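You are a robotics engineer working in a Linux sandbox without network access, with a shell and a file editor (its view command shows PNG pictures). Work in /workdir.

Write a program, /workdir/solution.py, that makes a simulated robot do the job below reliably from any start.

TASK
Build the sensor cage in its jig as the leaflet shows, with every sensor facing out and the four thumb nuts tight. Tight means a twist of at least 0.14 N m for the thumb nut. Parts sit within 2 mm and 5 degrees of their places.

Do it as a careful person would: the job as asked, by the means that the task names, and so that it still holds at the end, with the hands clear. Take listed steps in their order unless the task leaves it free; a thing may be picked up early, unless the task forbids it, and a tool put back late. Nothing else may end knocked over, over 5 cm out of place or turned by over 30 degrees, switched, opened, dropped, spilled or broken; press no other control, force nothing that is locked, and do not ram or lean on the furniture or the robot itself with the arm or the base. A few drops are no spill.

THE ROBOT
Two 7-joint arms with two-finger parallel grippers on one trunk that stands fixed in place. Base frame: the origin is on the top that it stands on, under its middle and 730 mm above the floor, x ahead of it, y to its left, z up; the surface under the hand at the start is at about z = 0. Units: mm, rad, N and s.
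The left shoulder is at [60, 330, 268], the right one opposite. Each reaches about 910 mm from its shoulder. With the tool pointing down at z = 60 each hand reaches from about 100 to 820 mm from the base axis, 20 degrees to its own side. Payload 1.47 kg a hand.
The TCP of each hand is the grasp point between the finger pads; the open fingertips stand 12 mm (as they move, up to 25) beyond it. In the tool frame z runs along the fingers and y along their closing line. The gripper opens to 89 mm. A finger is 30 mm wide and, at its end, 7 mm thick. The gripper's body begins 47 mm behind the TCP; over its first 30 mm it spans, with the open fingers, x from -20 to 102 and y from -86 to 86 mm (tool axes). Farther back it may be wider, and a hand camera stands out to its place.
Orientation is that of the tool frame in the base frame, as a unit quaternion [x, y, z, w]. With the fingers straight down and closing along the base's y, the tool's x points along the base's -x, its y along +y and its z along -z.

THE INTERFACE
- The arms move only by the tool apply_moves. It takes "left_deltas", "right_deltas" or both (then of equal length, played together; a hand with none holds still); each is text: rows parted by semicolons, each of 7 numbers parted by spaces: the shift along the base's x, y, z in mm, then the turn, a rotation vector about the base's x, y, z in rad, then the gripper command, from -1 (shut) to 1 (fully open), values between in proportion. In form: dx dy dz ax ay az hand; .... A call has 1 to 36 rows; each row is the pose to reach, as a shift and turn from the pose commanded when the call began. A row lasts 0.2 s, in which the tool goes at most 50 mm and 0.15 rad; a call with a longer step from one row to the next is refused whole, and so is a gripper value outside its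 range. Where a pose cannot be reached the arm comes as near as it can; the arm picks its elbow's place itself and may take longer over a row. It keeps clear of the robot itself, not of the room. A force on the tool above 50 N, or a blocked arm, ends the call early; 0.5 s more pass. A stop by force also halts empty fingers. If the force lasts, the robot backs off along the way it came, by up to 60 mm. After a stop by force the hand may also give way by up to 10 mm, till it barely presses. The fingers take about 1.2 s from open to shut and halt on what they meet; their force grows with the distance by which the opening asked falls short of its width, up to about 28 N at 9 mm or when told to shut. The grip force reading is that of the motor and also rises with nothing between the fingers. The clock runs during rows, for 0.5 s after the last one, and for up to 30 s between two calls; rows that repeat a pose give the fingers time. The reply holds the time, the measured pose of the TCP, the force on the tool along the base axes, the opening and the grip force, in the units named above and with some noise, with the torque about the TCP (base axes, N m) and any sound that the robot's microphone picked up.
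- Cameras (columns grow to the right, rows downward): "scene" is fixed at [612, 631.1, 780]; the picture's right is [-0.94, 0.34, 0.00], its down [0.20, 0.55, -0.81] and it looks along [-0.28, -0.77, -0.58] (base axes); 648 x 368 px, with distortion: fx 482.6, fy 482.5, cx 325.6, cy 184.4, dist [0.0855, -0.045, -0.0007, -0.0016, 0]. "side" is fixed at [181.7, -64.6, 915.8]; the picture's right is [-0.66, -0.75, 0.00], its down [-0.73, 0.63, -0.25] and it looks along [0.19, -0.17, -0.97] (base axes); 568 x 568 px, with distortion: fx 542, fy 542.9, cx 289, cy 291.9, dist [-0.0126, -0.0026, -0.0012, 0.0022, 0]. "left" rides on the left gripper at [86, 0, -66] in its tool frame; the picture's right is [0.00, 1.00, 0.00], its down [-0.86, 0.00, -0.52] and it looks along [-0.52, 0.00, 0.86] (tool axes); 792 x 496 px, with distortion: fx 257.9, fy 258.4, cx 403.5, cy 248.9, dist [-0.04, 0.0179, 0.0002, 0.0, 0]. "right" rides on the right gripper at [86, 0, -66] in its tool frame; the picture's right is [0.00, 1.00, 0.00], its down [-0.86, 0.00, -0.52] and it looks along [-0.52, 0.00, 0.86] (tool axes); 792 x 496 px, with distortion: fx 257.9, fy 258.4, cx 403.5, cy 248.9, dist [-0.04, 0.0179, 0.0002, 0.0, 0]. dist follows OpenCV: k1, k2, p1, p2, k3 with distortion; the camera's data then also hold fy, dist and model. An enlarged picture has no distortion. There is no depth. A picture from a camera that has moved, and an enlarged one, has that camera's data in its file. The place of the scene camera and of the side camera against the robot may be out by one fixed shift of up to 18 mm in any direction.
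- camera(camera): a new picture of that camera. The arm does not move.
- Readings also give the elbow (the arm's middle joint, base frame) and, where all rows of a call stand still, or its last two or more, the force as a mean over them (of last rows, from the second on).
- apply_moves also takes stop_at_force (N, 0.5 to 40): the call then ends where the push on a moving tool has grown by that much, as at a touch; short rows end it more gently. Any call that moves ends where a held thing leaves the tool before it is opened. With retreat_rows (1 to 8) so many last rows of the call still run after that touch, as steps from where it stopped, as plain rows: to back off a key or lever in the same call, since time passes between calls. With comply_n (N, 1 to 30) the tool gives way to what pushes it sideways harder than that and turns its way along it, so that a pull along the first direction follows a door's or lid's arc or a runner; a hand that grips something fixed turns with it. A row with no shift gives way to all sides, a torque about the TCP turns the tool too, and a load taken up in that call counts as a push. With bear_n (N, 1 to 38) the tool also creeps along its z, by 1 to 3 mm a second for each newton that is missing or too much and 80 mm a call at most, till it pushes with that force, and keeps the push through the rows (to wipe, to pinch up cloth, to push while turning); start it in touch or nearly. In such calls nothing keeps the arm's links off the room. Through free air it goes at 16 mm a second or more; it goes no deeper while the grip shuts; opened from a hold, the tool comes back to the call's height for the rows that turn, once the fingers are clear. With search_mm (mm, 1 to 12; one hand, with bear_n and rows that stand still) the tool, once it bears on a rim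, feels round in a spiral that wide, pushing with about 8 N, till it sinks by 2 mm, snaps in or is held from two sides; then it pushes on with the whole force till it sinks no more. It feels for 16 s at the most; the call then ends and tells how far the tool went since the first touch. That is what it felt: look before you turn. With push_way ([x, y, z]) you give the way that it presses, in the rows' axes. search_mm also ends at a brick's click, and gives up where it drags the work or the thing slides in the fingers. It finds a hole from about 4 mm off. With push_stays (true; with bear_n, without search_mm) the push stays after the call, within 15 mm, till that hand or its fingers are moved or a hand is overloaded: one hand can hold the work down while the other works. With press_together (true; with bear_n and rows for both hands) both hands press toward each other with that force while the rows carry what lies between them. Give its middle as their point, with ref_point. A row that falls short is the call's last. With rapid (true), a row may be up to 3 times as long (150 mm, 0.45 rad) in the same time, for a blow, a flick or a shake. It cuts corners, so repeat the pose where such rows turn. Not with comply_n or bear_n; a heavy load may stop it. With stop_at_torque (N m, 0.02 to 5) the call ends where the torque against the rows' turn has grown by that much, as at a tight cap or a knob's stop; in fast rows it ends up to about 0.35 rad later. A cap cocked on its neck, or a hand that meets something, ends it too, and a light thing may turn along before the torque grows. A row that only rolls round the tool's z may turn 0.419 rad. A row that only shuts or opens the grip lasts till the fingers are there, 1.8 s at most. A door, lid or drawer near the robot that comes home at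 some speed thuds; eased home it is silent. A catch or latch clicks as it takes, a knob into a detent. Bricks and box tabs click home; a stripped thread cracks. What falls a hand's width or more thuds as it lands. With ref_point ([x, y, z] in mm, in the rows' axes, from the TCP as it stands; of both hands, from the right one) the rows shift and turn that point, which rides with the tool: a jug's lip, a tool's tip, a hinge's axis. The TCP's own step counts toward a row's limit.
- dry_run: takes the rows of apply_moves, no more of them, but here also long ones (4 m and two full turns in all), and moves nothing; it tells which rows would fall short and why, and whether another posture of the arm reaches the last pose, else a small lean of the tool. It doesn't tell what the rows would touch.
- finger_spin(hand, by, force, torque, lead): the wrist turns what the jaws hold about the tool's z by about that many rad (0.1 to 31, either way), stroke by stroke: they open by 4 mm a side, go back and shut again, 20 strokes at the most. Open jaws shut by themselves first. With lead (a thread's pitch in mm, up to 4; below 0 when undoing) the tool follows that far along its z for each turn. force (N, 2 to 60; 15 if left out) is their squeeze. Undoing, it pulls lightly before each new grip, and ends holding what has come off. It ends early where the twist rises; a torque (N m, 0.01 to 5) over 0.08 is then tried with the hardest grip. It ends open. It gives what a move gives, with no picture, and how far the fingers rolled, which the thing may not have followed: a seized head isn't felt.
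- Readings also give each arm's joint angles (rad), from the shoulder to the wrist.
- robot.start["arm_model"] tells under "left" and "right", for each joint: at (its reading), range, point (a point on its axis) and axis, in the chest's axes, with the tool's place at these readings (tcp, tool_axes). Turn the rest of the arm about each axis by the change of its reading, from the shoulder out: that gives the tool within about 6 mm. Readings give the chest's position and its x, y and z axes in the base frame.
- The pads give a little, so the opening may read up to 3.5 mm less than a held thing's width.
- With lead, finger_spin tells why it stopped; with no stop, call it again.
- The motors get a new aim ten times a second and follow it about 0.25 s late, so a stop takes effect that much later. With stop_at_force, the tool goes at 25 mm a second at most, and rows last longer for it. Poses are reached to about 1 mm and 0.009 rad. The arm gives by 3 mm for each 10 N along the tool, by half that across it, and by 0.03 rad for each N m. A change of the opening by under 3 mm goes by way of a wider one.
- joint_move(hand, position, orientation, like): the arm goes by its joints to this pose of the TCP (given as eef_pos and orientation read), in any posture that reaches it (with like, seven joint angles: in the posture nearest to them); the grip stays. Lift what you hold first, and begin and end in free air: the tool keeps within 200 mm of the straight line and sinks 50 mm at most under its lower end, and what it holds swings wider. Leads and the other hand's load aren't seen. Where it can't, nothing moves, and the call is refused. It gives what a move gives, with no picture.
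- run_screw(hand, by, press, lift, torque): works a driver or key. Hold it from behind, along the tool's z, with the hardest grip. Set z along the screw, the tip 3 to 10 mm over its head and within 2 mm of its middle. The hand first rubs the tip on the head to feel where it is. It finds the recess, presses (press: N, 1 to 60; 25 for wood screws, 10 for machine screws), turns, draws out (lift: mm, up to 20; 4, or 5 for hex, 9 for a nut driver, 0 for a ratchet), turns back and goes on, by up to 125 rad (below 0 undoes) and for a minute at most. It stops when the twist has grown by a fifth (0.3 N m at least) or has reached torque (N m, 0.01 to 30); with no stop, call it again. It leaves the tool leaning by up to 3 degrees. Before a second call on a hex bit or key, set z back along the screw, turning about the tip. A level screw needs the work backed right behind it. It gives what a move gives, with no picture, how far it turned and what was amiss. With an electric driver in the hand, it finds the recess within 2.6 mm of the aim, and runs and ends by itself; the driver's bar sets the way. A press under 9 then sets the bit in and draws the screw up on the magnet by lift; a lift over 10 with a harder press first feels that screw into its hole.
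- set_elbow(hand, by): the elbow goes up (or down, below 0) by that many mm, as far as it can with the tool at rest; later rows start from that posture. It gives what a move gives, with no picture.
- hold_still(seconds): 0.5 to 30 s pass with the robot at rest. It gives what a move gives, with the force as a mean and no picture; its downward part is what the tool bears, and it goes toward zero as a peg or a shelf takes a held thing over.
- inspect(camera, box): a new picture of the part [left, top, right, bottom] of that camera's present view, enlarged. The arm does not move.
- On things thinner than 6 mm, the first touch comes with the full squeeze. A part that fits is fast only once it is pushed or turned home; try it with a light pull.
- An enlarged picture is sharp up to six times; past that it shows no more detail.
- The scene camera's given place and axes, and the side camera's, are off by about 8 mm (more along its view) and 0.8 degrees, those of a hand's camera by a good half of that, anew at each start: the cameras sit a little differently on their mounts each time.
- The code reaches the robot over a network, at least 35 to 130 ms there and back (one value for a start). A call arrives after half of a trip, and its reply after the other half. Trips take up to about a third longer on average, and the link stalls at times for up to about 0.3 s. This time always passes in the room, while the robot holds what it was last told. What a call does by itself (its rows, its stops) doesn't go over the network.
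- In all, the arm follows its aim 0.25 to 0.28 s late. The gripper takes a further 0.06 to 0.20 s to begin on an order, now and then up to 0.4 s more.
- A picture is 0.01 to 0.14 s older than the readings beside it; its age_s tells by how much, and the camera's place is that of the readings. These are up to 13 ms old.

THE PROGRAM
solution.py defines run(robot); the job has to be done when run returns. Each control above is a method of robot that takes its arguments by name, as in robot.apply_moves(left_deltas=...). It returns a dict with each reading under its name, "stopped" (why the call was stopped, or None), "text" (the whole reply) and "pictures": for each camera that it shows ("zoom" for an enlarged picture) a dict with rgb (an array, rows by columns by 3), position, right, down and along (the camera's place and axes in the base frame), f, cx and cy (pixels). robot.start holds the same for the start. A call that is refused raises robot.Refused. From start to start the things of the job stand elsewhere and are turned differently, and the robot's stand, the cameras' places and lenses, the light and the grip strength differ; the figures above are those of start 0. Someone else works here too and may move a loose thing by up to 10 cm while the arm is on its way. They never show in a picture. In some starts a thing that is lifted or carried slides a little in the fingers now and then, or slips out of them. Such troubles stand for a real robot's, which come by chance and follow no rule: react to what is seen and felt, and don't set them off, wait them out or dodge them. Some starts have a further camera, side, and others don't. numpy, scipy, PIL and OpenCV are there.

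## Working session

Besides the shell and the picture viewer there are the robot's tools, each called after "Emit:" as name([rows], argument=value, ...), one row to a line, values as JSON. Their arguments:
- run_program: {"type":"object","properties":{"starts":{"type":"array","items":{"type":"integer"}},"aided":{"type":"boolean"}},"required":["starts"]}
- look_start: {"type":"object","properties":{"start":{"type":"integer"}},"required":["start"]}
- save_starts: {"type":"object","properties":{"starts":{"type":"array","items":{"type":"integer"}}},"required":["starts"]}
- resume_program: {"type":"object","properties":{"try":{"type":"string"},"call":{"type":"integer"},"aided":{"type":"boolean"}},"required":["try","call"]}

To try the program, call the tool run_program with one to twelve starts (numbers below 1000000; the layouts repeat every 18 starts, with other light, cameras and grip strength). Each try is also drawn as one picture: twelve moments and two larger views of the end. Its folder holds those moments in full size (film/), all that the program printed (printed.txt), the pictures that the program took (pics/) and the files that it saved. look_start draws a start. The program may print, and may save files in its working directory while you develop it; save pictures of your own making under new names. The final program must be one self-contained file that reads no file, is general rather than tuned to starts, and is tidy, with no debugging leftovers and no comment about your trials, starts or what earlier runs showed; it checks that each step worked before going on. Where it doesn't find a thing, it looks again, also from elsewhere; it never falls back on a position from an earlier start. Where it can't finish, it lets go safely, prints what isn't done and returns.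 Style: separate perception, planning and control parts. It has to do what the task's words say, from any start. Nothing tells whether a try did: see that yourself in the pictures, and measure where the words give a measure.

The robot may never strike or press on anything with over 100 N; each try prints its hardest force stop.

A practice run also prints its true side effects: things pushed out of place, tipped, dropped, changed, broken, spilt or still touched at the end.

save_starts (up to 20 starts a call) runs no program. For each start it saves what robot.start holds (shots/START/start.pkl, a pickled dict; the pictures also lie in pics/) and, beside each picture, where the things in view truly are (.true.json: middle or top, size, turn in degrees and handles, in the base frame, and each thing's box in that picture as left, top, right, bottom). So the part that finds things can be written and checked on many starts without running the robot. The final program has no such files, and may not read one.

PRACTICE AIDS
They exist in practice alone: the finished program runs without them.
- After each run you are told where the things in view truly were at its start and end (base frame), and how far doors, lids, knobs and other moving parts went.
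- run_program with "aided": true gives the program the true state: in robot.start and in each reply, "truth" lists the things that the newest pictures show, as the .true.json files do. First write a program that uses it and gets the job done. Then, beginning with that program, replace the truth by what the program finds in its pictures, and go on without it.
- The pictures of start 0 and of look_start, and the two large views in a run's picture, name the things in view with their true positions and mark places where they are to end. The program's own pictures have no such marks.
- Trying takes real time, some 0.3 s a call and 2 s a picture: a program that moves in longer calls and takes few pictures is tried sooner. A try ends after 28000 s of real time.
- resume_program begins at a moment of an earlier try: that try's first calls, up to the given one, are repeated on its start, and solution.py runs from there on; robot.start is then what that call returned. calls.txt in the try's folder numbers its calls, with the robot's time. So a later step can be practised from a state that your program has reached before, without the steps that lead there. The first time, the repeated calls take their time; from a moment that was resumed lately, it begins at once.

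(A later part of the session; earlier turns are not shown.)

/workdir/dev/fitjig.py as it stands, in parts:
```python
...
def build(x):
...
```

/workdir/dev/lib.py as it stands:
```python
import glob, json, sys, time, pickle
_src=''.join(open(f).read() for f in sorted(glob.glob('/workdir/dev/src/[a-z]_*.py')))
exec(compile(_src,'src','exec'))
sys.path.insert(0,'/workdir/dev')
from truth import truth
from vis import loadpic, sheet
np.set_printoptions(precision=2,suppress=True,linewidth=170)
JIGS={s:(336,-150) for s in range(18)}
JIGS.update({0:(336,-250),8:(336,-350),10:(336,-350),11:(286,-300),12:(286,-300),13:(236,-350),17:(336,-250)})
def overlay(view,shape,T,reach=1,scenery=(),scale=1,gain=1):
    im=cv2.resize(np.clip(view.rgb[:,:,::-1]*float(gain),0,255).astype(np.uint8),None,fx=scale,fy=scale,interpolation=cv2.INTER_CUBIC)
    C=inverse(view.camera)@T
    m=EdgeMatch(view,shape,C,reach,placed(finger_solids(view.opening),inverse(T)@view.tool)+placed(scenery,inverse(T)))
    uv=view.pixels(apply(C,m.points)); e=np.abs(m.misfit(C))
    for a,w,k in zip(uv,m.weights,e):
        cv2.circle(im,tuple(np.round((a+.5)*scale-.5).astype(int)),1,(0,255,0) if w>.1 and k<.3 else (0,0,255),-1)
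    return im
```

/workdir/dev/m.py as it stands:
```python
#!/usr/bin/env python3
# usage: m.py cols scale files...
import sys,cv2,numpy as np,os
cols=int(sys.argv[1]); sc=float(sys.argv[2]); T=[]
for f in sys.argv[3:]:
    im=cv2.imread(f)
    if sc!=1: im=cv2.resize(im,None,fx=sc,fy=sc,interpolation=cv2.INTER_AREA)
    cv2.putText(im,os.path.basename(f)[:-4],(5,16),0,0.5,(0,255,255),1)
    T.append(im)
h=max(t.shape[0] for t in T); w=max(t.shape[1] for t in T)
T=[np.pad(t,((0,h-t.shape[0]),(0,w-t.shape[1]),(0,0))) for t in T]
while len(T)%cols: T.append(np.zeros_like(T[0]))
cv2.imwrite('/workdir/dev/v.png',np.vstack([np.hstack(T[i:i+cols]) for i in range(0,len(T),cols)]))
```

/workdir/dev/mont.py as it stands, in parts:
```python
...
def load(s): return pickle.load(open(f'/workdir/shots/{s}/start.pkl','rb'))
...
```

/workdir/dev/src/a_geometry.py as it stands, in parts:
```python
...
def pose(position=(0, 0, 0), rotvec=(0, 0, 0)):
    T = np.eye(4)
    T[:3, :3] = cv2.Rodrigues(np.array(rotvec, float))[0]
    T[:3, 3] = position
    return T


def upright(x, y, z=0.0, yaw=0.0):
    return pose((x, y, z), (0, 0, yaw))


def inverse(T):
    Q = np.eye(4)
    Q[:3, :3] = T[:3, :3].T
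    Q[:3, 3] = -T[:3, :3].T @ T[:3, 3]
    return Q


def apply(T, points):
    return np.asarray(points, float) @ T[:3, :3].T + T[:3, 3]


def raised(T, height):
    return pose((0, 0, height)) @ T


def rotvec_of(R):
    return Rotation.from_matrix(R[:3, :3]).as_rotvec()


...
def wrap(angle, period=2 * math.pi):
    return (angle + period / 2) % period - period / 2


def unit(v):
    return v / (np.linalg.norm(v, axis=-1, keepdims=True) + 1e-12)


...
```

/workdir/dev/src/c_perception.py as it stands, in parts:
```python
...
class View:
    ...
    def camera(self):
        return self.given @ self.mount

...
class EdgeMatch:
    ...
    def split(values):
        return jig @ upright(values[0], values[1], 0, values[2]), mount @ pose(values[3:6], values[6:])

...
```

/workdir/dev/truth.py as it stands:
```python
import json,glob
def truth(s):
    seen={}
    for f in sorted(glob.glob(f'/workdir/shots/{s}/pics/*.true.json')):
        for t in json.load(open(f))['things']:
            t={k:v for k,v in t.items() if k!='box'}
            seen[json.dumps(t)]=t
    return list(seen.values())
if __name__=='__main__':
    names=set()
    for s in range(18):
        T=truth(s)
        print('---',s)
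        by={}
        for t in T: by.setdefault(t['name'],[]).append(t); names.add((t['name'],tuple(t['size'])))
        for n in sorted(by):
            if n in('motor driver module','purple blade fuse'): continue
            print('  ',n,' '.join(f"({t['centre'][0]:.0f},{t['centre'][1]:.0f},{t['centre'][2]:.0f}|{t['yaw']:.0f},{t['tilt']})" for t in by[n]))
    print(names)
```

View /workdir/dev/v.png

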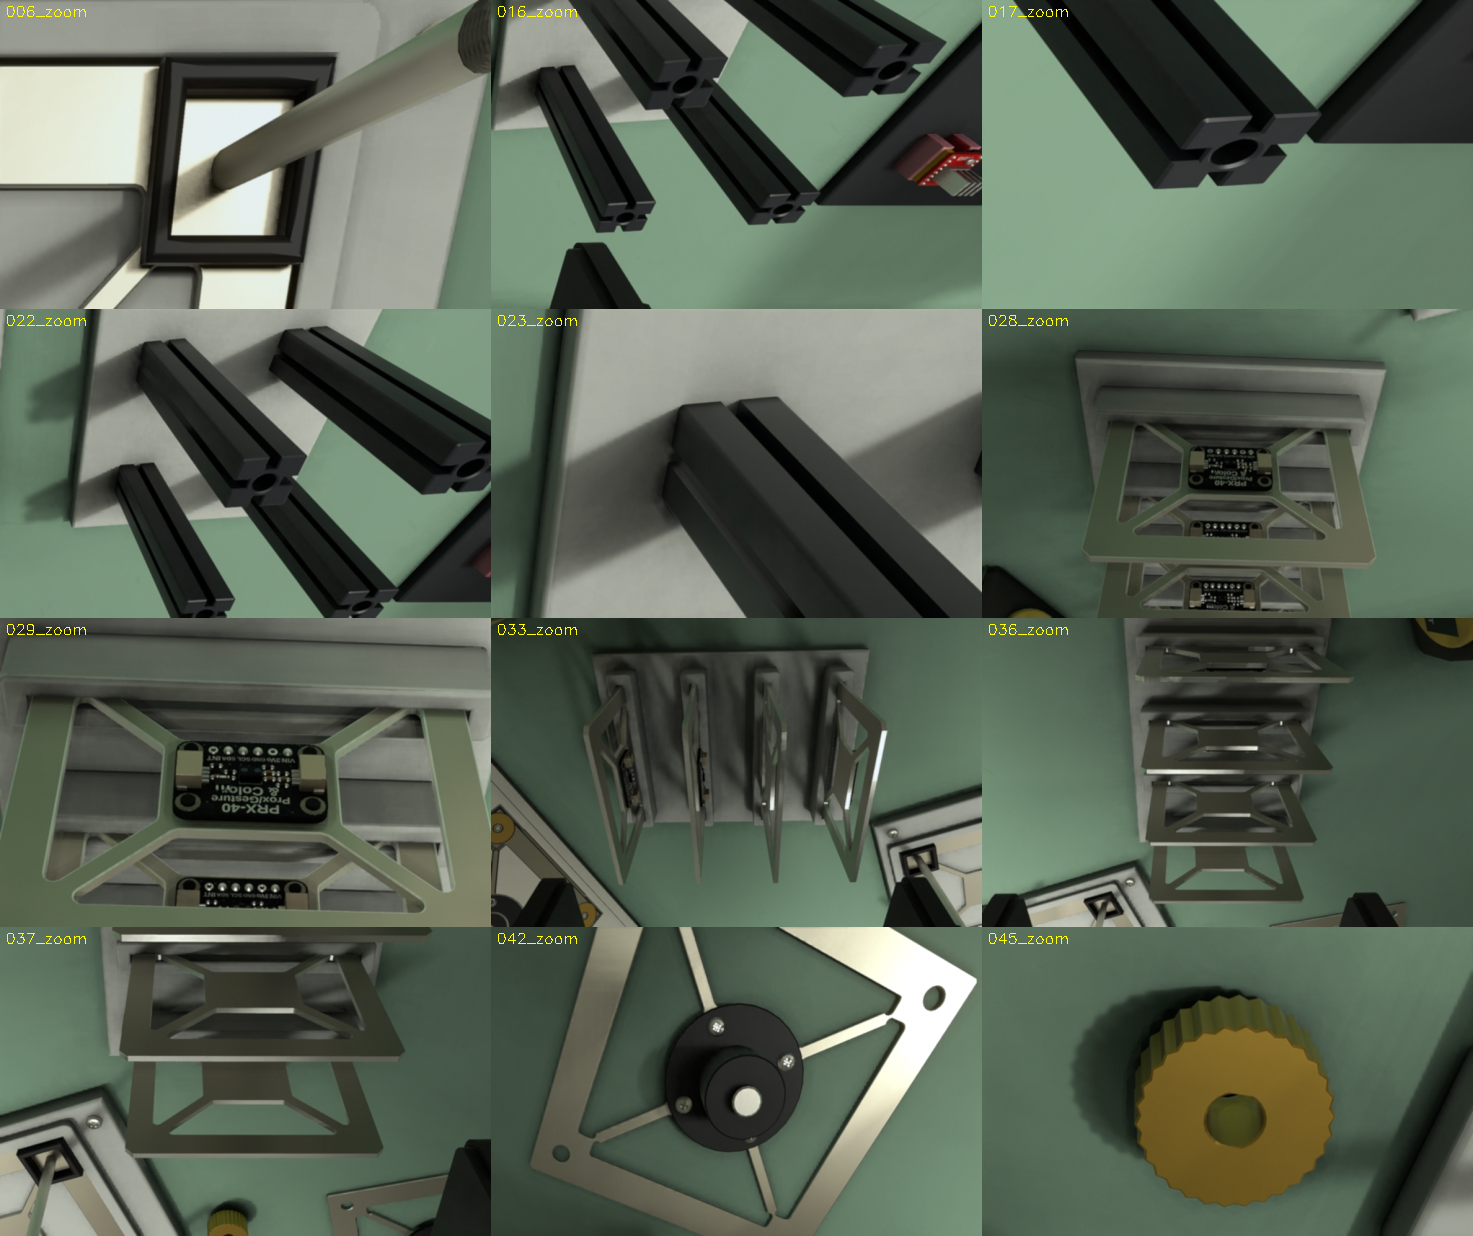

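```bash
cd /workdir/dev; cat > src/f_kinematics.py <<'E'
# ======================================================================================
# Planning: postures of the arm
# ======================================================================================

def tool_at(position, side, lean=0.0):
    """Fingers down, the camera towards the bearing `side`, and the hand leaning that way."""
    return upright(*position, side) @ pose(rotvec=(0, lean, 0)) @ pose(rotvec=(math.pi, 0, 0))


class Kinematics:
    """One arm. Its elbow is kept on the side of the robot's middle, away from the room."""

    def __init__(self, start, name):
        model = start['arm_model'][name]
        self.rest, self.limits = np.array(model['at']), np.array(model['range'])
        chest = pose(start['chest position'])
        chest[:3, :3] = np.transpose(start['chest axes'])
        self.axes, self.points = unit(np.array(model['axis']) @ chest[:3, :3].T), apply(chest, model['point'])
        self.tool = pose(model['tcp'])
        self.tool[:3, :3] = np.transpose(model['tool_axes'])
        self.tool = chest @ self.tool
        self.shoulder = self.points[0]
        self.inward = -np.sign(self.shoulder[1])

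    def forward(self, angles):
        """The tool's pose, the joints' axes and a point on each."""
        T, axes, points = np.eye(4), [], []
        for axis, point, turn in zip(self.axes, self.points, angles - self.rest):
            axes.append(T[:3, :3] @ axis)
            points.append(apply(T, point))
            joint = pose(rotvec=axis * turn)
            joint[:3, 3] = point - joint[:3, :3] @ point
            T = T @ joint
        return T @ self.tool, np.array(axes), np.array(points)

    def posture(self, target):
        """Joint angles that bring the tool to the target, or None."""
        reach = target[:3, 3] - self.shoulder
        bearing = math.atan2(reach[1], reach[0]) * self.axes[0, 2]
        angles = np.array([bearing - 0.4, -0.3, 0.4, 1.0, 0.1, 1.3, 0.0])
        angles[6] = rotvec_of(inverse(self.forward(angles)[0]) @ target)[2] * (self.axes[6] @ self.tool[:3, 2])
        roomy = self.limits + [0.22, -0.22]
        for _ in range(40):
            tool, axes, points = self.forward(angles)
            miss = np.r_[target[:3, 3] - tool[:3, 3], 200 * rotvec_of(target @ inverse(tool))]
            jacobian = np.vstack([np.cross(axes, tool[:3, 3] - points).T, 200 * axes.T])
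            elbow = np.r_[np.cross(axes[:3], points[3] - points[:3])[:, 1], np.zeros(4)]
            excess = angles - np.clip(angles, *roomy.T)
            wishes = [(jacobian, miss),
                      (elbow / 60, (self.shoulder[1] + 80 * self.inward - points[3, 1]) / 60),
                      (np.eye(7)[2], 0.4 - angles[2]),
                      (np.diag(excess != 0) * 10, -excess * 10),
                      (np.eye(7) * 0.7, np.zeros(7))]
            step = np.linalg.lstsq(np.vstack([a for a, _ in wishes]), np.hstack([b for _, b in wishes]), None)[0]
            angles = angles + step / max(1.0, np.abs(step).max() / 0.4)
            if np.abs(step).max() < 2e-3:
                break
        within = (np.abs(angles - np.clip(angles, *roomy.T)) < 0.14).all()
        return angles if within and np.abs(miss).max() < 1.5 else None


E
cat > t7.py <<'E'
from lib import *
st=pickle.load(open('/workdir/shots/0/start.pkl','rb'))
K=Kinematics(st,'right')
print(K.forward(np.array(st['right_joint angles']))[0])
t0=time.time();n=0
for p,side,lean in [((336,-150,80),.8,0),((336,-150,300),.8,0),((236,-350,80),.8,0),((236,-350,300),.8,0),((236,-350,230),.8,0),((520,80,80),3.14,0),((520,-540,80),1.57,0),((264,-545,80),1.57,0),((107,-6,26),0,0),((31,-238,26),1.87,.3),((6,-526,32),-1.84,0),((99,-449,32),-1.25,.3),((185,-357,32),0,.3),((150,-176,32),1,.3),((150,-176,32),1,0),((160,-117,230),1,0)]+[((336,-150,80),a,0) for a in np.arange(2.6,4.4,.2)]:
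    q=K.posture(tool_at(p,side,lean));n+=1
    print(p,round(side,1),lean,q,None if q is None else K.forward(q)[2][3])
print((time.time()-t0)/n)
L=Kinematics(st,'left'); q=L.posture(tool_at((330,280,330),3.64)); print(q,L.forward(q)[2][3])
for s in range(18):
    st=pickle.load(open(f'/workdir/shots/{s}/start.pkl','rb'))
    print(s,np.array(st['right_eef_pos']),np.array(st['right_joint angles']),np.array(st['left_eef_pos']),np.array(st['left_joint angles']))
E
python t7.py
```

```text
[[  -1.      0.      0.    430.  ]
 [   0.      1.     -0.   -414.18]
 [  -0.     -0.     -1.    335.9 ]
 [   0.      0.      0.      1.  ]]
(336, -150, 80) 0.8 0 [-0.35 -0.32  0.98  2.71  0.44  0.66 -0.55] [  14.31 -266.94  555.26]
(336, -150, 300) 0.8 0 [-0.31 -0.69  0.66  2.29  0.4   1.44 -0.63] [ -77.4  -252.77  520.48]
(236, -350, 80) 0.8 0 None None
(236, -350, 300) 0.8 0 [-0.33 -1.1   0.11  2.6   0.1   1.64 -1.07] [-163.71 -247.9   446.39]
(236, -350, 230) 0.8 0 [-0.31 -1.17  0.13  2.83  0.12  1.48 -1.07] [-175.56 -247.66  430.3 ]
(520, 80, 80) 3.1 0 [ 0.26  0.75  0.62  1.54 -0.49  1.01 -2.13] [ 276.44 -241.88  452.37]
(520, -540, 80) 1.6 0 [ 0.52  0.58 -1.03  2.05  0.66  0.88 -2.45] [ 242.01 -277.82  497.68]
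(264, -545, 80) 1.6 0 [-1.37 -0.37  0.62  2.83  0.35  0.65 -2.64] [  76.75 -259.79  556.75]
(107, -6, 26) 0 0 [-0.05 -1.81  1.53  2.63  1.65  1.8   0.48] [-222.6  -263.63  201.81]
(31, -238, 26) 1.9 0.3 None None
(6, -526, 32) -1.8 0 [-2.76 -1.28  1.42  3.06  1.4   1.3  -0.84] [ 338.26 -274.91  358.3 ]
(99, -449, 32) -1.2 0.3 [-0.35 -1.33 -1.4   3.08 -1.16  1.55  0.81] [-223.29 -281.68  345.74]
(185, -357, 32) 0 0.3 None None
(150, -176, 32) 1 0.3 [-0.05 -0.85  1.34  2.93  0.94  1.14 -0.67] [-150.13 -267.7   469.4 ]
(150, -176, 32) 1 0 None None
(160, -117, 230) 1 0 [-0.15 -1.44  0.77  2.63  0.79  1.81 -0.8 ] [-216.91 -250.57  343.1 ]
(336, -150, 80) 2.6 0 [-0.35 -0.32  0.98  2.71  0.44  0.66 -2.35] [  14.27 -266.92  555.25]
(336, -150, 80) 2.8 0 [-0.35 -0.32  0.98  2.71  0.44  0.66 -2.55] [  14.27 -266.91  555.25]
(336, -150, 80) 3.0 0 [-0.35 -0.32  0.98  2.71  0.44  0.66 -2.75] [  14.23 -266.86  555.23]
(336, -150, 80) 3.2 0 [-0.15 -0.26  0.77  2.72  0.31  0.63 -2.85] [  28.09 -288.29  560.96]
(336, -150, 80) 3.4 0 [ 0.36 -0.2   0.23  2.73  0.08  0.6  -2.88] [  49.48 -321.19  565.32]
(336, -150, 80) 3.6 0 [ 0.96 -0.21 -0.4   2.73 -0.14  0.61 -2.92] [  69.59 -352.    564.67]
(336, -150, 80) 3.8 0 [ 1.42 -0.29 -0.89  2.72 -0.38  0.64 -2.94] [  92.76 -387.28  558.23]
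(336, -150, 80) 4.0 0 [-0.35 -0.32  0.98  2.71  0.44  0.66  2.53] [  14.29 -266.95  555.26]
(336, -150, 80) 4.2 0 [-0.35 -0.32  0.98  2.71  0.44  0.66  2.33] [  14.29 -266.95  555.26]
0.01141526222229004
[-0.38 -0.77  0.37  2.34  0.25  1.54 -2.76] [-90.01 249.67 512.22]
0 [ 429.9 -413.9  335.9] [-1.07 -0.46  0.67  2.06  0.28  1.45  2.65] [461.7 -32.2 271.1] [ 0.53  0.22  0.23  1.65 -0.05  1.28 -2.37]
1 [ 470.1 -333.8  289. ] [-1.01 -0.38  0.86  2.1   0.29  1.31  2.88] [462.   25.4 261.1] [ 0.41  0.1   0.25  1.83 -0.03  1.22 -2.47]
2 [ 379.6 -357.9  310.8] [-0.94 -0.71  0.61  2.28  0.39  1.48  2.65] [383.9  77.2 342.2] [ 0.69 -0.23 -0.03  1.96 -0.01  1.42 -2.47]
3 [ 375.7 -269.8  346.3] [-0.95 -0.82  0.71  2.16  0.5   1.66  2.77] [386.7  62.2 333.6] [ 0.57 -0.19  0.1   1.94  0.02  1.39 -2.47]
4 [ 322.7 -331.3  296.1] [-1.12 -1.09  0.66  2.43  0.58  1.68  2.44] [462.7  -1.4 333.5] [ 0.44  0.15  0.28  1.55 -0.04  1.44 -2.42]
5 [ 407.6 -399.4  264.7] [-1.03 -0.56  0.69  2.32  0.36  1.29  2.61] [556.8  59.  267.9] [ 0.11  0.34  0.47  1.53 -0.16  1.31 -2.54]
6 [ 361.5 -289.   316.2] [-0.89 -0.86  0.67  2.29  0.49  1.58  2.74] [445.6 124.5 251.9] [ 0.7  -0.13 -0.21  2.11 -0.03  1.16 -2.63]
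7 [ 459.4 -331.1  285.2] [-0.97 -0.42  0.82  2.14  0.31  1.31  2.86] [388.5  47.6 318.7] [ 0.57 -0.16  0.13  1.95  0.02  1.35 -2.45]
8 [ 274.7 -412.4  305.2] [-1.   -0.98  0.38  2.5   0.32  1.59  2.37] [462.6 -14.  343.2] [ 0.55  0.18  0.18  1.49 -0.03  1.47 -2.41]
9 [ 349.7 -176.3  336.1] [ 0.38 -0.51  0.08  2.21  0.04  1.45 -2.69] [453.4  92.4 281.7] [ 0.5  -0.06  0.04  1.96  0.    1.25 -2.6 ]
10 [ 443.4 -462.5  298.2] [-1.11 -0.33  0.68  2.09  0.21  1.31  2.62] [462.7 -13.7 258.3] [ 0.48  0.19  0.25  1.73 -0.05  1.23 -2.4 ]
11 [ 362.5 -528.4  318.7] [-0.94 -0.42  0.29  2.17  0.12  1.38  2.44] [389.3 -41.6 280.8] [ 0.75  0.06  0.1   1.81 -0.01  1.26 -2.29]
12 [ 375.2 -457.2  314.3] [-1.05 -0.56  0.51  2.23  0.27  1.42  2.49] [389.  -44.6 323.1] [ 0.76  0.07  0.09  1.69 -0.01  1.39 -2.29]
13 [ 417.7 -476.1  250.2] [-1.15 -0.38  0.67  2.27  0.26  1.19  2.53] [462.5  -5.6 287.4] [ 0.53  0.16  0.18  1.68 -0.03  1.31 -2.43]
14 [ 450.  -349.2  265.9] [-0.96 -0.43  0.79  2.22  0.31  1.25  2.82] [462.4  23.2 300.9] [ 0.46  0.09  0.2   1.72 -0.02  1.32 -2.48]
15 [ 395.9 -239.6  331.6] [ 0.31 -0.45 -0.04  2.17 -0.02  1.42 -2.86] [493.   50.8 260.3] [ 0.09  0.15  0.52  1.78 -0.08  1.23 -2.51]
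16 [ 431.3 -352.9  270. ] [-0.94 -0.5   0.74  2.26  0.34  1.28  2.77] [454.3  87.7 271. ] [ 0.5  -0.05  0.05  1.97  0.    1.22 -2.59]
17 [ 409.  -493.5  266.4] [-1.2  -0.4   0.66  2.24  0.26  1.24  2.48] [460.2 -50.  228.8] [ 0.69  0.27  0.08  1.69 -0.02  1.18 -2.37]
```

```bash
cd /workdir/dev; python - <<'E'
s=open('src/f_kinematics.py').read()
i=s.index('    def posture(')
s=s[:i]+'''    def solve(self, target, swivel):
        """Joint angles that bring the tool to the target with the third joint at `swivel`, or None."""
        reach = target[:3, 3] - self.shoulder
        bearing = math.atan2(reach[1], reach[0]) * self.axes[0, 2]
        angles, free = np.array([bearing - swivel, -0.2, swivel, 2.2, 0, 1.1, 0]), [0, 1, 3, 4, 5, 6]
        angles[6] = rotvec_of(inverse(self.forward(angles)[0]) @ target)[2] * (self.axes[6] @ self.tool[:3, 2])
        for _ in range(15):
            tool, axes, points = self.forward(angles)
            miss = np.r_[target[:3, 3] - tool[:3, 3], 200 * rotvec_of(target @ inverse(tool))]
            if np.abs(miss).max() < 0.5:
                angles[6] = wrap(angles[6])
                return angles if self.room(angles).min() > 0.03 else None
            jacobian = np.vstack([np.cross(axes, tool[:3, 3] - points).T, 200 * axes.T])
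            step = np.linalg.lstsq(jacobian[:, free], miss, rcond=1e-3)[0]
            angles[free] += step / max(1.0, np.abs(step).max() / 0.5)
        return None

    def room(self, angles):
        """How far each joint is from the nearer end of its range."""
        return np.minimum(angles - self.limits[:, 0], self.limits[:, 1] - angles)

    def strain(self, angles):
        inside = (self.forward(angles)[2][3, 1] - self.shoulder[1]) * self.inward
        return (max(0.0, 50 - inside) / 60) ** 2 + angles[2] ** 2 + 25 * np.sum(np.clip(0.3 - self.room(angles), 0, 1) ** 2)

    def posture(self, target):
        """The easiest joint angles for a pose of the tool, or None."""
        options = [self.solve(target, swivel) for swivel in (-0.6, -0.3, 0, 0.3, 0.6, 0.9)]
        return min((angles for angles in options if angles is not None), key=self.strain, default=None)


'''
open('src/f_kinematics.py','w').write(s)
E
sed -i 's/^for s in range(18):/for s in range(0):/; s/None if q is None else K.forward(q)\[2\]\[3\])/None if q is None else (K.forward(q)[2][3],round(K.strain(q),2)))/' t7.py; python t7.py
```

```text
[[  -1.      0.      0.    430.  ]
 [   0.      1.     -0.   -414.18]
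 [  -0.     -0.     -1.    335.9 ]
 [   0.      0.      0.      1.  ]]
(336, -150, 80) 0.8 0 [ 0.01 -0.23  0.6   2.73  0.22  0.61 -0.39] (array([  36.1 , -300.57,  563.21]), np.float64(0.48))
(336, -150, 300) 0.8 0 [-0.22 -0.65  0.6   2.3   0.35  1.42 -0.58] (array([ -73.31, -269.79,  527.22]), np.float64(0.36))
(236, -350, 80) 0.8 0 None None
(236, -350, 300) 0.8 0 [-0.71 -1.17  0.3   2.59  0.28  1.7  -1.36] (array([-119.76, -154.12,  427.26]), np.float64(0.09))
(236, -350, 230) 0.8 0 [-0.56 -1.22  0.3   2.82  0.28  1.53 -1.27] (array([-149.87, -179.61,  416.16]), np.float64(0.09))
(520, 80, 80) 3.1 0 [ 0.73  0.65  0.    1.56 -0.    0.93 -2.41] (array([ 223.37, -184.35,  469.75]), np.float64(0.0))
(520, -540, 80) 1.6 0 [ 0.15  0.39 -0.6   2.08  0.31  0.76 -2.22] (array([ 213.62, -337.5 ,  522.84]), np.float64(1.28))
(264, -545, 80) 1.6 0 [-1.08 -0.32  0.3   2.84  0.16  0.62 -2.5 ] (array([  52.46, -282.78,  561.77]), np.float64(0.09))
(107, -6, 26) 0 0 [ 1.43 -0.01  0.    2.76 -0.    0.38  1.43] (array([  67.3 , -279.52,  561.23]), np.float64(0.0))
(31, -238, 26) 1.9 0.3 None None
(6, -526, 32) -1.8 0 [-2.4  -0.63  0.9   3.13  0.88  0.64 -0.54] (array([ 195.84, -261.13,  523.72]), np.float64(2.58))
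(99, -449, 32) -1.2 0.3 None None
(185, -357, 32) 0 0.3 None None
(150, -176, 32) 1 0.3 [ 0.29 -0.46  0.9   2.98  0.51  0.85 -0.34] (array([ -47.47, -318.98,  545.33]), np.float64(1.6))
(150, -176, 32) 1 0 None None
(160, -117, 230) 1 0 [ 0.31 -1.09  0.6   2.69  0.53  1.48 -0.44] (array([-178.23, -374.3 ,  440.89]), np.float64(2.83))
(336, -150, 80) 2.6 0 [ 0.01 -0.23  0.6   2.73  0.22  0.61 -2.19] (array([  36.07, -300.57,  563.2 ]), np.float64(0.48))
(336, -150, 80) 2.8 0 [ 0.01 -0.23  0.6   2.73  0.22  0.61 -2.39] (array([  36.07, -300.57,  563.2 ]), np.float64(0.48))
(336, -150, 80) 3.0 0 [ 0.01 -0.23  0.6   2.73  0.22  0.61 -2.59] (array([  36.07, -300.57,  563.2 ]), np.float64(0.48))
(336, -150, 80) 3.2 0 [ 0.29 -0.2   0.3   2.73  0.1   0.6  -2.7 ] (array([  47.17, -317.65,  565.1 ]), np.float64(0.48))
(336, -150, 80) 3.4 0 [ 0.58 -0.19  0.    2.73 -0.    0.6  -2.82] (array([  56.63, -332.17,  565.61]), np.float64(0.87))
(336, -150, 80) 3.6 0 [-0.27 -0.29  0.9   2.72  0.38  0.64  2.98] (array([  20.35, -276.3 ,  558.05]), np.float64(2.06))
(336, -150, 80) 3.8 0 [-0.27 -0.29  0.9   2.72  0.38  0.64  2.78] (array([  20.35, -276.3 ,  558.05]), np.float64(0.82))
(336, -150, 80) 4.0 0 [ 0.01 -0.23  0.6   2.73  0.22  0.61  2.7 ] (array([  36.06, -300.57,  563.2 ]), np.float64(0.48))
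(336, -150, 80) 4.2 0 [ 0.01 -0.23  0.6   2.73  0.22  0.61  2.5 ] (array([  36.07, -300.57,  563.2 ]), np.float64(0.48))
0.03443443298339844
[-0.27 -0.75  0.3   2.34  0.2   1.52 -2.7 ] [-91.95 271.79 517.23]
```

```bash
cd /workdir/dev; python - <<'E'
s=open('src/f_kinematics.py').read()
s=s.replace('''    def solve(self, target, swivel):
        """Joint angles that bring the tool to the target with the third joint at `swivel`, or None."""''','''    def solve(self, target, swivel, flipped):
        """Joint angles for a pose of the tool with the third joint at `swivel`, or None.

        A flipped wrist reaches closer to the arm's own column.
        """''')
s=s.replace('''        angles, free = np.array([bearing - swivel, -0.2, swivel, 2.2, 0, 1.1, 0]), [0, 1, 3, 4, 5, 6]
''','''        wrist = (-math.pi, -1.1) if flipped else (0, 1.1)
        angles, free = np.array([bearing - swivel, -0.2, swivel, 2.2, *wrist, 0]), [0, 1, 3, 4, 5, 6]
''')
s=s.replace("angles[6] = wrap(angles[6])","angles[[4, 6]] = wrap(angles[[4, 6]])")
s=s.replace('''    def posture(self, target):''','''    def posture(self, target, flipped=False):''').replace("self.solve(target, swivel) for","self.solve(target, swivel, flipped) for")
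open('src/f_kinematics.py','w').write(s)
E
cat > t7.py <<'E'
from lib import *
st=pickle.load(open('/workdir/shots/0/start.pkl','rb'))
K=Kinematics(st,'right')
for p,side,lean in [((336,-150,80),.8,0),((336,-150,230),.8,0),((336,-150,300),.8,0),((236,-350,80),1.57,0),((236,-350,230),1.57,0),((192,-306,80),1.57,0),((192,-306,180),1.57,0),((192,-306,230),1.57,0),((192,-394,80),-1.57,0),((280,-394,80),-1.57,0),((280,-394,230),-1.57,0),((264,-545,80),1.57,0),((31,-238,26),1.87,.3),((6,-526,32),-1.84,0),((99,-449,32),-1.25,.3),((185,-357,32),0,.3),((150,-176,32),1,.3),((150,-176,32),2,0),((160,-117,230),1,0)]:
  for sw in (-.3,0.3,0.6):
    q=K.solve(tool_at(p,side,lean),sw,True)
    print(p,round(side,1),lean,q,None if q is None else (K.forward(q)[2][3],round(K.strain(q),2)))
E
python t7.py
```

```text
(336, -150, 80) 0.8 0 [ 0.83  0.27 -0.3   2.19 -3.02 -0.71  2.79] (array([ 155.79, -247.71,  537.53]), np.float64(1.91))
(336, -150, 80) 0.8 0 None None
(336, -150, 80) 0.8 0 None None
(336, -150, 230) 0.8 0 None None
(336, -150, 230) 0.8 0 None None
(336, -150, 230) 0.8 0 None None
(336, -150, 300) 0.8 0 None None
(336, -150, 300) 0.8 0 None None
(336, -150, 300) 0.8 0 None None
(236, -350, 80) 1.6 0 None None
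(236, -350, 80) 1.6 0 None None
(236, -350, 80) 1.6 0 [-0.83 -0.25  0.6   2.74 -2.9  -0.62  1.13] (array([  62.17, -288.45,  562.71]), np.float64(0.92))
(236, -350, 230) 1.6 0 [ 0.35 -0.52 -0.3   2.5   2.98 -1.15  1.73] (array([ -30.79, -379.97,  547.02]), np.float64(4.13))
(236, -350, 230) 1.6 0 [-0.58 -0.52  0.3   2.5  -2.98 -1.15  1.19] (array([ -17.22, -260.76,  546.98]), np.float64(1.35))
(236, -350, 230) 1.6 0 [-1.13 -0.68  0.6   2.52 -2.75 -1.23  0.79] (array([  22.76, -180.23,  522.51]), np.float64(0.36))
(192, -306, 80) 1.6 0 [ 0.59 -0.38 -0.3   2.88  2.96 -0.63  2.03] (array([  18.26, -376.79,  558.96]), np.float64(3.72))
(192, -306, 80) 1.6 0 [-0.23 -0.38  0.3   2.88 -2.96 -0.63  1.47] (array([   4.42, -300.74,  558.93]), np.float64(1.24))
(192, -306, 80) 1.6 0 [-0.68 -0.48  0.6   2.91 -2.72 -0.68  1.1 ] (array([   3.62, -246.5 ,  548.06]), np.float64(0.42))
(192, -306, 180) 1.6 0 [ 0.7  -0.65 -0.3   2.73  2.93 -1.05  2.13] (array([ -35.55, -430.47,  531.38]), np.float64(7.18))
(192, -306, 180) 1.6 0 [-0.34 -0.65  0.3   2.73 -2.93 -1.05  1.37] (array([ -64.8 , -269.31,  531.31]), np.float64(0.89))
(192, -306, 180) 1.6 0 [-0.98 -0.89  0.6   2.78 -2.65 -1.21  0.81] (array([ -26.91, -146.27,  485.46]), np.float64(0.36))
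(192, -306, 230) 1.6 0 [ 0.76 -0.71 -0.3   2.62  2.93 -1.22  2.18] (array([ -40.55, -447.73,  522.22]), np.float64(8.72))
(192, -306, 230) 1.6 0 [-0.41 -0.71  0.3   2.62 -2.93 -1.22  1.32] (array([ -75.52, -254.88,  522.13]), np.float64(0.9))
(192, -306, 230) 1.6 0 [-1.34 -1.12  0.6   2.69 -2.61 -1.5   0.48] (array([ 32.34, -84.31, 433.77]), np.float64(0.88))
(192, -394, 80) -1.6 0 [-0.06 -0.32 -0.3   2.84  2.98 -0.62 -1.79] (array([  14.22, -342.74,  561.82]), np.float64(2.45))
(192, -394, 80) -1.6 0 [-0.84 -0.32  0.3   2.84 -2.98 -0.62 -2.26] (array([  41.71, -286.04,  561.8 ]), np.float64(1.36))
(192, -394, 80) -1.6 0 [-1.26 -0.4   0.6   2.86 -2.77 -0.65 -2.57] (array([  65.42, -249.73,  554.55]), np.float64(0.37))
(280, -394, 80) -1.6 0 None None
(280, -394, 80) -1.6 0 None None
(280, -394, 80) -1.6 0 None None
(280, -394, 230) -1.6 0 None None
(280, -394, 230) -1.6 0 None None
(280, -394, 230) -1.6 0 [-1.08 -0.39  0.6   2.35 -2.9  -1.13 -2.19] (array([  53.31, -254.07,  555.71]), np.float64(0.91))
(264, -545, 80) 1.6 0 None None
(264, -545, 80) 1.6 0 None None
(264, -545, 80) 1.6 0 [-1.35  0.19  0.6   2.32  2.97 -0.67  0.95] (array([ 110.97, -419.93,  547.11]), np.float64(6.92))
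(31, -238, 26) 1.9 0.3 None None
(31, -238, 26) 1.9 0.3 None None
(31, -238, 26) 1.9 0.3 None None
(6, -526, 32) -1.8 0 None None
(6, -526, 32) -1.8 0 None None
(6, -526, 32) -1.8 0 None None
(99, -449, 32) -1.2 0.3 None None
(99, -449, 32) -1.2 0.3 None None
(99, -449, 32) -1.2 0.3 [-1.8   0.18  0.6   2.7   3.   -0.6  -2.95] (array([  67.45, -428.66,  548.71]), np.float64(8.92))
(185, -357, 32) 0 0.3 None None
(185, -357, 32) 0 0.3 None None
(185, -357, 32) 0 0.3 [-0.66  0.18  0.6   2.69  2.93 -0.61 -3.01] (array([ 153.21, -365.31,  548.45]), np.float64(4.83))
(150, -176, 32) 1 0.3 [ 1.29  0.27 -0.3   2.51 -3.02 -0.67  3.02] (array([ 110.43, -211.45,  536.32]), np.float64(3.6))
(150, -176, 32) 1 0.3 None None
(150, -176, 32) 1 0.3 [ 0.51  0.31  0.6   2.51  2.92 -0.68 -2.83] (array([ 160.39, -240.55,  533.54]), np.float64(1.17))
(150, -176, 32) 2 0 None None
(150, -176, 32) 2 0 None None
(150, -176, 32) 2 0 None None
(160, -117, 230) 1 0 None None
(160, -117, 230) 1 0 None None
(160, -117, 230) 1 0 [ 0.35 -0.36  0.6   2.33 -2.92 -1.12  2.96] (array([  -7.84, -323.22,  557.72]), np.float64(2.68))
```

```bash
cd /workdir/dev; sed -i 's/for swivel in (-0.6, -0.3, 0, 0.3, 0.6, 0.9)/for swivel in np.arange(-0.6, 1.3, 0.3)/' src/f_kinematics.py
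cat > src/h_control.py <<'E'
# ======================================================================================
# Control
# ======================================================================================

def between(start, end, share):
    T = pose(rotvec=rotvec_of(end @ inverse(start)) * share) @ start
    T[:3, 3] = start[:3, 3] + (end[:3, 3] - start[:3, 3]) * share
    return T


class Hand:
    """One arm with its gripper. `aim` is the pose commanded, `pose` the one measured."""

    MOST_ROWS = 36

    def __init__(self, robot, name):
        self.robot, self.name = robot, name
        self.kinematics = Kinematics(robot.start, name)
        self.command = 1.0
        self.note(robot.start)

    def note(self, reply, aim=None):
        """Takes over the readings of a reply."""
        def reading(key):
            return np.array(reply[f'{self.name}_{key}'], float)

        self.reply = reply
        self.pose = pose(reading('eef_pos'), Rotation.from_quat(reading('orientation')).as_rotvec())
        self.aim = self.pose if aim is None or reply['stopped'] else aim
        self.angles, self.opening = reading('joint angles'), float(reading('width'))
        self.force = reading('mean force' if f'{self.name}_mean force' in reply else 'contact_force')
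        self.torque, self.stopped = reading('ft_torque'), reply['stopped']

    def rows(self, poses):
        rows = [[*(T[:3, 3] - self.aim[:3, 3]), *rotvec_of(T @ inverse(self.aim)), self.command] for T in poses]
        return {f'{self.name}_deltas': '; '.join(' '.join(f'{value:.4f}' for value in row) for row in rows)}

    def follow(self, poses, **options):
        """Goes through the poses, one a row. Tells whether nothing stopped it."""
        for first in range(0, len(poses), self.MOST_ROWS):
            part = poses[first:first + self.MOST_ROWS]
            self.note(self.robot.apply_moves(**self.rows(part), **options), part[-1])
            if self.stopped:
                return False
        return True

    def line(self, target, step):
        count = math.ceil(max(np.linalg.norm(target[:3, 3] - self.aim[:3, 3]) / step,
                              np.linalg.norm(rotvec_of(target @ inverse(self.aim))) / 0.13, 1))
        return [between(self.aim, target, (k + 1) / count) for k in range(count)]

    def move(self, target, step=30.0, **options):
        return self.follow(self.line(target, step) + [target], **options)

    def can_reach(self, *poses):
        return 'every row is in reach' in self.robot.dry_run(**self.rows(poses))['text']

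    def swing(self, target, angles):
        """Goes by the joints."""
        reply = self.robot.joint_move(hand=self.name, position=[float(v) for v in target[:3, 3]],
                                      orientation=[float(v) for v in Rotation.from_matrix(target[:3, :3]).as_quat()],
                                      like=[float(v) for v in angles])
        self.note(reply, target)

    def grip(self, opening):
        self.command = opening / 44.5 - 1
        self.follow([self.aim] * 3)


E
cat > build.sh <<'E'
#!/bin/bash
# usage: build.sh [extra files]
cd /workdir/dev; cat src/[a-z]_*.py "$@" > /workdir/solution.py; python -m py_compile /workdir/solution.py
E
chmod +x build.sh
cat > x1.py <<'E'
np.set_printoptions(precision=2, suppress=True, linewidth=200)
def run(robot):
    L,R=Hand(robot,'left'),Hand(robot,'right')
    def sw(H,T,fl=False,q=None):
        q=H.kinematics.posture(T,fl) if q is None else q
        t=H.reply['time']
        try: H.swing(T,q)
        except robot.Refused as e: print('REFUSED',e); return
        print('swing',q,'->',H.angles,H.pose[:3,3]-T[:3,3],round(H.reply['time']-t,1),H.stopped,H.reply['text'].split('time:')[0][:300])
    sw(L,tool_at((330,280,330),3.3))
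    R.grip(4)
    sw(R,tool_at((340,-220,330),3.9))
    R.follow([R.aim]*2); print('hold',R.pose[:3,3]-R.aim[:3,3])
    sw(R,tool_at((340,-220,330),1.2))
    R.follow([R.aim]*2); print('hold',R.pose[:3,3]-R.aim[:3,3])
    sw(R,tool_at((220,-320,280),1.2),True)
    robot.camera(camera='scene'); robot.camera(camera='right')
    for p in [(192,-306),(192,-394),(192,-350),(236,-306),(242,-344)]:
        for side in (1.9,1.57,0.8,0.3,0,-0.3,-0.8,-1.57,-1.9):
            T=tool_at((*p,230),side); q=R.kinematics.posture(T,True)
            if q is None: print(p,side,'no ik'); continue
            try: R.swing(T,q)
            except robot.Refused as e: print(p,side,'REFUSED',e); continue
            t=robot.dry_run(**R.rows([raised(T,-z) for z in (50,100,115,150)]))['text']
            print(p,side,R.angles,np.abs(R.angles-q).max().round(2),'ok' if 'every row is in reach' in t else t[:330])
            if p==(192,-306) and side in (1.57,0): robot.camera(camera='scene')
        sw(R,tool_at((220,-320,280),1.2),True)
    sw(R,tool_at((340,-220,330),1.2))
E
./build.sh x1.py
```

```text
(no output)
```

Emit:
run_program(starts=[13])

```text
start 13: the program ran to its end; ended at 88 s after 82 calls; force stops 0; side effects: none; picture: runs/009_start13/film.png
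truly, at the start (base frame, mm): corner post middle [220.0, -169.0, 46.0], turned -71.0 degrees; sensor panel middle [332.0, -472.0, 41.0], turned -96.0 degrees; corner post middle [235.0, -214.0, 46.0], turned -71.0 degrees; sensor panel middle [368.0, -476.0, 41.0], turned -96.0 degrees; corner post middle [269.0, -152.0, 46.0], turned -71.0 degrees; sensor panel middle [404.0, -480.0, 41.0], turned -96.0 degrees; corner post middle [284.0, -198.0, 46.0], turned -71.0 degrees; sensor panel middle [440.0, -484.0, 41.0], turned -96.0 degrees; slip ring panel middle [6.0, -526.0, 17.0], turned -130.0 degrees; thumb nut middle [366.0, -350.0, 6.0], turned -20.0 degrees; thumb nut middle [31.0, -238.0, 6.0], turned -100.0 degrees; thumb nut middle [427.0, -224.0, 6.0], turned 168.0 degrees; thumb nut middle [362.0, -188.0, 6.0], turned -126.0 degrees; panel rack middle [389.0, -478.0, 10.0], turned -96.0 degrees; tape measure middle [416.0, -635.0, 33.0], turned -170.0 degrees; cage leaflet middle [593.0, -338.0, 133.0], turned -91.0 degrees
truly, at the end (base frame, mm): corner post middle [220.0, -169.0, 46.0], turned -71.0 degrees; sensor panel middle [332.0, -472.0, 41.0], turned -96.0 degrees; corner post middle [235.0, -214.0, 46.0], turned -71.0 degrees; sensor panel middle [368.0, -476.0, 41.0], turned -96.0 degrees; corner post middle [269.0, -152.0, 46.0], turned -71.0 degrees; sensor panel middle [404.0, -480.0, 41.0], turned -96.0 degrees; corner post middle [284.0, -198.0, 46.0], turned -71.0 degrees; sensor panel middle [440.0, -484.0, 41.0], turned -96.0 degrees; slip ring panel middle [6.0, -526.0, 17.0], turned -130.0 degrees; thumb nut middle [366.0, -350.0, 6.0], turned -20.0 degrees; thumb nut middle [31.0, -238.0, 6.0], turned -100.0 degrees;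 thumb nut middle [427.0, -224.0, 6.0], turned 168.0 degrees; thumb nut middle [362.0, -188.0, 6.0], turned -126.0 degrees; radio controller middle [323.0, 405.0, 17.0], turned -90.0 degrees; peg board middle [207.0, -198.0, 12.0], turned -71.0 degrees; cage base middle [236.0, -350.0, 52.0], turned -90.0 degrees
there; nothing moved
(192, -394) 0.3 REFUSED it found no way there; nothing moved
(192, -394) 0 REFUSED it found no way there; nothing moved
(192, -394) -0.3 REFUSED it found no way there; nothing moved
(192, -394) -0.8 REFUSED it found no way there; nothing moved
(192, -394) -1.57 [-0.94 -0.64  0.27  2.58 -2.96 -1.19 -2.36] 0.05 ok
(192, -394) -1.9 REFUSED it found no way there; nothing moved
REFUSED it found no way there; nothing moved
(192, -350) 1.9 REFUSED it found no way there; nothing moved
(192, -350) 1.57 REFUSED it found no way there; nothing moved
(192, -350) 0.8 REFUSED it found no way there; nothing moved
(192, -350) 0.3 [-0.78 -0.73  0.32  2.62 -2.92 -1.23  2.23] 0.04 ok
(192, -350) 0 [-0.77 -0.72  0.32  2.62 -2.92 -1.23  2.54] 0.03 ok
(192, -350) -0.3 REFUSED it found no way there; nothing moved
(192, -350) -0.8 REFUSED it found no way there; nothing moved
(192, -350) -1.57 [-0.7  -0.71  0.28  2.62 -2.95 -1.22 -2.12] 0.04 ok
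(192, -350) -1.9 REFUSED it found no way there; nothing moved
REFUSED it found no way there; nothing moved
(236, -306) 1.9 [-0.87 -0.68  0.59  2.52 -2.76 -1.23  0.72] 0.01 ok
(236, -306) 1.57 [-0.89 -0.68  0.6   2.52 -2.75 -1.23  1.04] 0.01 ok
(236, -306) 0.8 [-0.91 -0.69  0.61  2.53 -2.74 -1.24  1.79] 0.03 ok
(236, -306) 0.3 [-0.91 -0.69  0.61  2.53 -2.74 -1.24  2.29] 0.02 ok
(236, -306) 0 [-0.91 -0.69  0.61  2.52 -2.74 -1.24  2.6 ] 0.03 ok
(236, -306) -0.3 [-1.04 -0.76  0.66  2.54 -2.68 -1.28  2.78] 0.15 ok
(236, -306) -0.8 [-0.8  -0.64  0.56  2.52 -2.79 -1.21 -2.8 ] 0.08 ok
(236, -306) -1.57 REFUSED it found no way there; nothing moved
(236, -306) -1.9 [-0.89 -0.69  0.6   2.53 -2.75 -1.23 -1.78] 0.01 ok
REFUSED it found no way there; nothing moved
(242, -344) 1.9 [-1.05 -0.65  0.6   2.5  -2.78 -1.21  0.55] 0.02 ok
(242, -344) 1.57 [-1.06 -0.65  0.6   2.5  -2.77 -1.22  0.88] 0.01 ok
(242, -344) 0.8 [-1.07 -0.65  0.61  2.51 -2.77 -1.22  1.64] 0.01 ok
(242, -344) 0.3 [-1.09 -0.65  0.61  2.51 -2.76 -1.22  2.13] 0.02 ok
(242, -344) 0 [-1.09 -0.66  0.61  2.51 -2.76 -1.22  2.42] 0.03 ok
(242, -344) -0.3 [-1.11 -0.67  0.62  2.51 -2.75 -1.23  2.71] 0.05 ok
(242, -344) -0.8 [-0.48 -0.49  0.26  2.48 -3.   -1.14 -2.65] 0.06 ok
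(242, -344) -1.57 [-0.99 -0.62  0.57  2.5  -2.8  -1.2  -2.21] 0.07 ok
(242, -344) -1.9 [-1.04 -0.64  0.59  2.5  -2.78 -1.21 -1.92] 0.03 ok
REFUSED it found no way there; nothing moved
swing [-0.05 -0.65  0.3   2.29  0.18  1.48 -1.02] -> [-0.04 -0.65  0.3   2.29  0.18  1.48 -1.02] [-0.4  0.2 -0.5] 4.8 None
```

```bash
cd /workdir; head -24 runs/009_start13/printed.txt | cut -c1-260; head -20 runs/009_start13/calls.txt | cut -c1-200;  python dev/m.py 3 0.75 runs/009_start13/pics/0[0-9][1-9]*.png runs/009_start13/pics/0[1-9]0*.png
```

```text
swing [-0.83 -0.95  0.6   2.31  0.48  1.67  2.9 ] -> [-0.88 -0.97  0.61  2.31  0.5   1.69  2.87] [ 0.   0.5 -0.3] 6.8 None 
swing [-0.05 -0.65  0.3   2.29  0.18  1.48  2.56] -> [-0.07 -0.65  0.32  2.29  0.19  1.48  2.55] [-0.7  0.5 -0.2] 2.1 None 
hold [-0.3  0.3 -0.3]
swing [-0.05 -0.65  0.3   2.29  0.18  1.48 -1.02] -> [-0.06 -0.65  0.3   2.29  0.18  1.48 -1.02] [ 0.2  0.  -0.4] 4.8 None 
hold [ 0.2  0.  -0.3]
REFUSED it found no way there; nothing moved
(192, -306) 1.9 REFUSED it found no way there; nothing moved
(192, -306) 1.57 REFUSED it found no way there; nothing moved
(192, -306) 0.8 REFUSED it found no way there; nothing moved
(192, -306) 0.3 REFUSED it found no way there; nothing moved
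(192, -306) 0 REFUSED it found no way there; nothing moved
(192, -306) -0.3 REFUSED it found no way there; nothing moved
(192, -306) -0.8 [-0.34 -0.7   0.26  2.62 -2.96 -1.22 -2.54] 0.07 ok
(192, -306) -1.57 REFUSED it found no way there; nothing moved
(192, -306) -1.9 REFUSED it found no way there; nothing moved
REFUSED it found no way there; nothing moved
(192, -394) 1.9 REFUSED it found no way there; nothing moved
(192, -394) 1.57 REFUSED it found no way there; nothing moved
(192, -394) 0.8 REFUSED it found no way there; nothing moved
(192, -394) 0.3 REFUSED it found no way there; nothing moved
(192, -394) 0 REFUSED it found no way there; nothing moved
(192, -394) -0.3 REFUSED it found no way there; nothing moved
(192, -394) -0.8 REFUSED it found no way there; nothing moved
(192, -394) -1.57 [-0.94 -0.64  0.27  2.58 -2.96 -1.19 -2.36] 0.05 ok
1 6.8 s joint_move
2 9.2 s apply_moves
3 11.3 s joint_move
4 12.3 s apply_moves
5 17.1 s joint_move
6 18.2 s apply_moves
7 18.4 s camera
8 18.5 s camera
9 24.3 s joint_move
10 24.4 s dry_run
11 27.5 s joint_move
12 27.6 s dry_run
13 34.3 s joint_move
14 34.4 s dry_run
15 35.6 s joint_move
16 35.6 s dry_run
17 42.0 s joint_move
18 42.1 s dry_run
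19 46.4 s joint_move
20 46.5 s dry_run[ WARN:0@0.070] global loadsave.cpp:275 findDecoder imread_('runs/009_start13/pics/0[1-9]0*.png'): can't open/read file: check file path/integrity
Traceback (most recent call last):
  File "/workdir/dev/m.py", line 7, in <module>
    if sc!=1: im=cv2.resize(im,None,fx=sc,fy=sc,interpolation=cv2.INTER_AREA)
                 ~~~~~~~~~~^^^^^^^^^^^^^^^^^^^^^^^^^^^^^^^^^^^^^^^^^^^^^^^^^^
cv2.error: OpenCV(4.12.0) /io/opencv/modules/imgproc/src/resize.cpp:4208: error: (-215:Assertion failed) !ssize.empty() in function 'resize'
```

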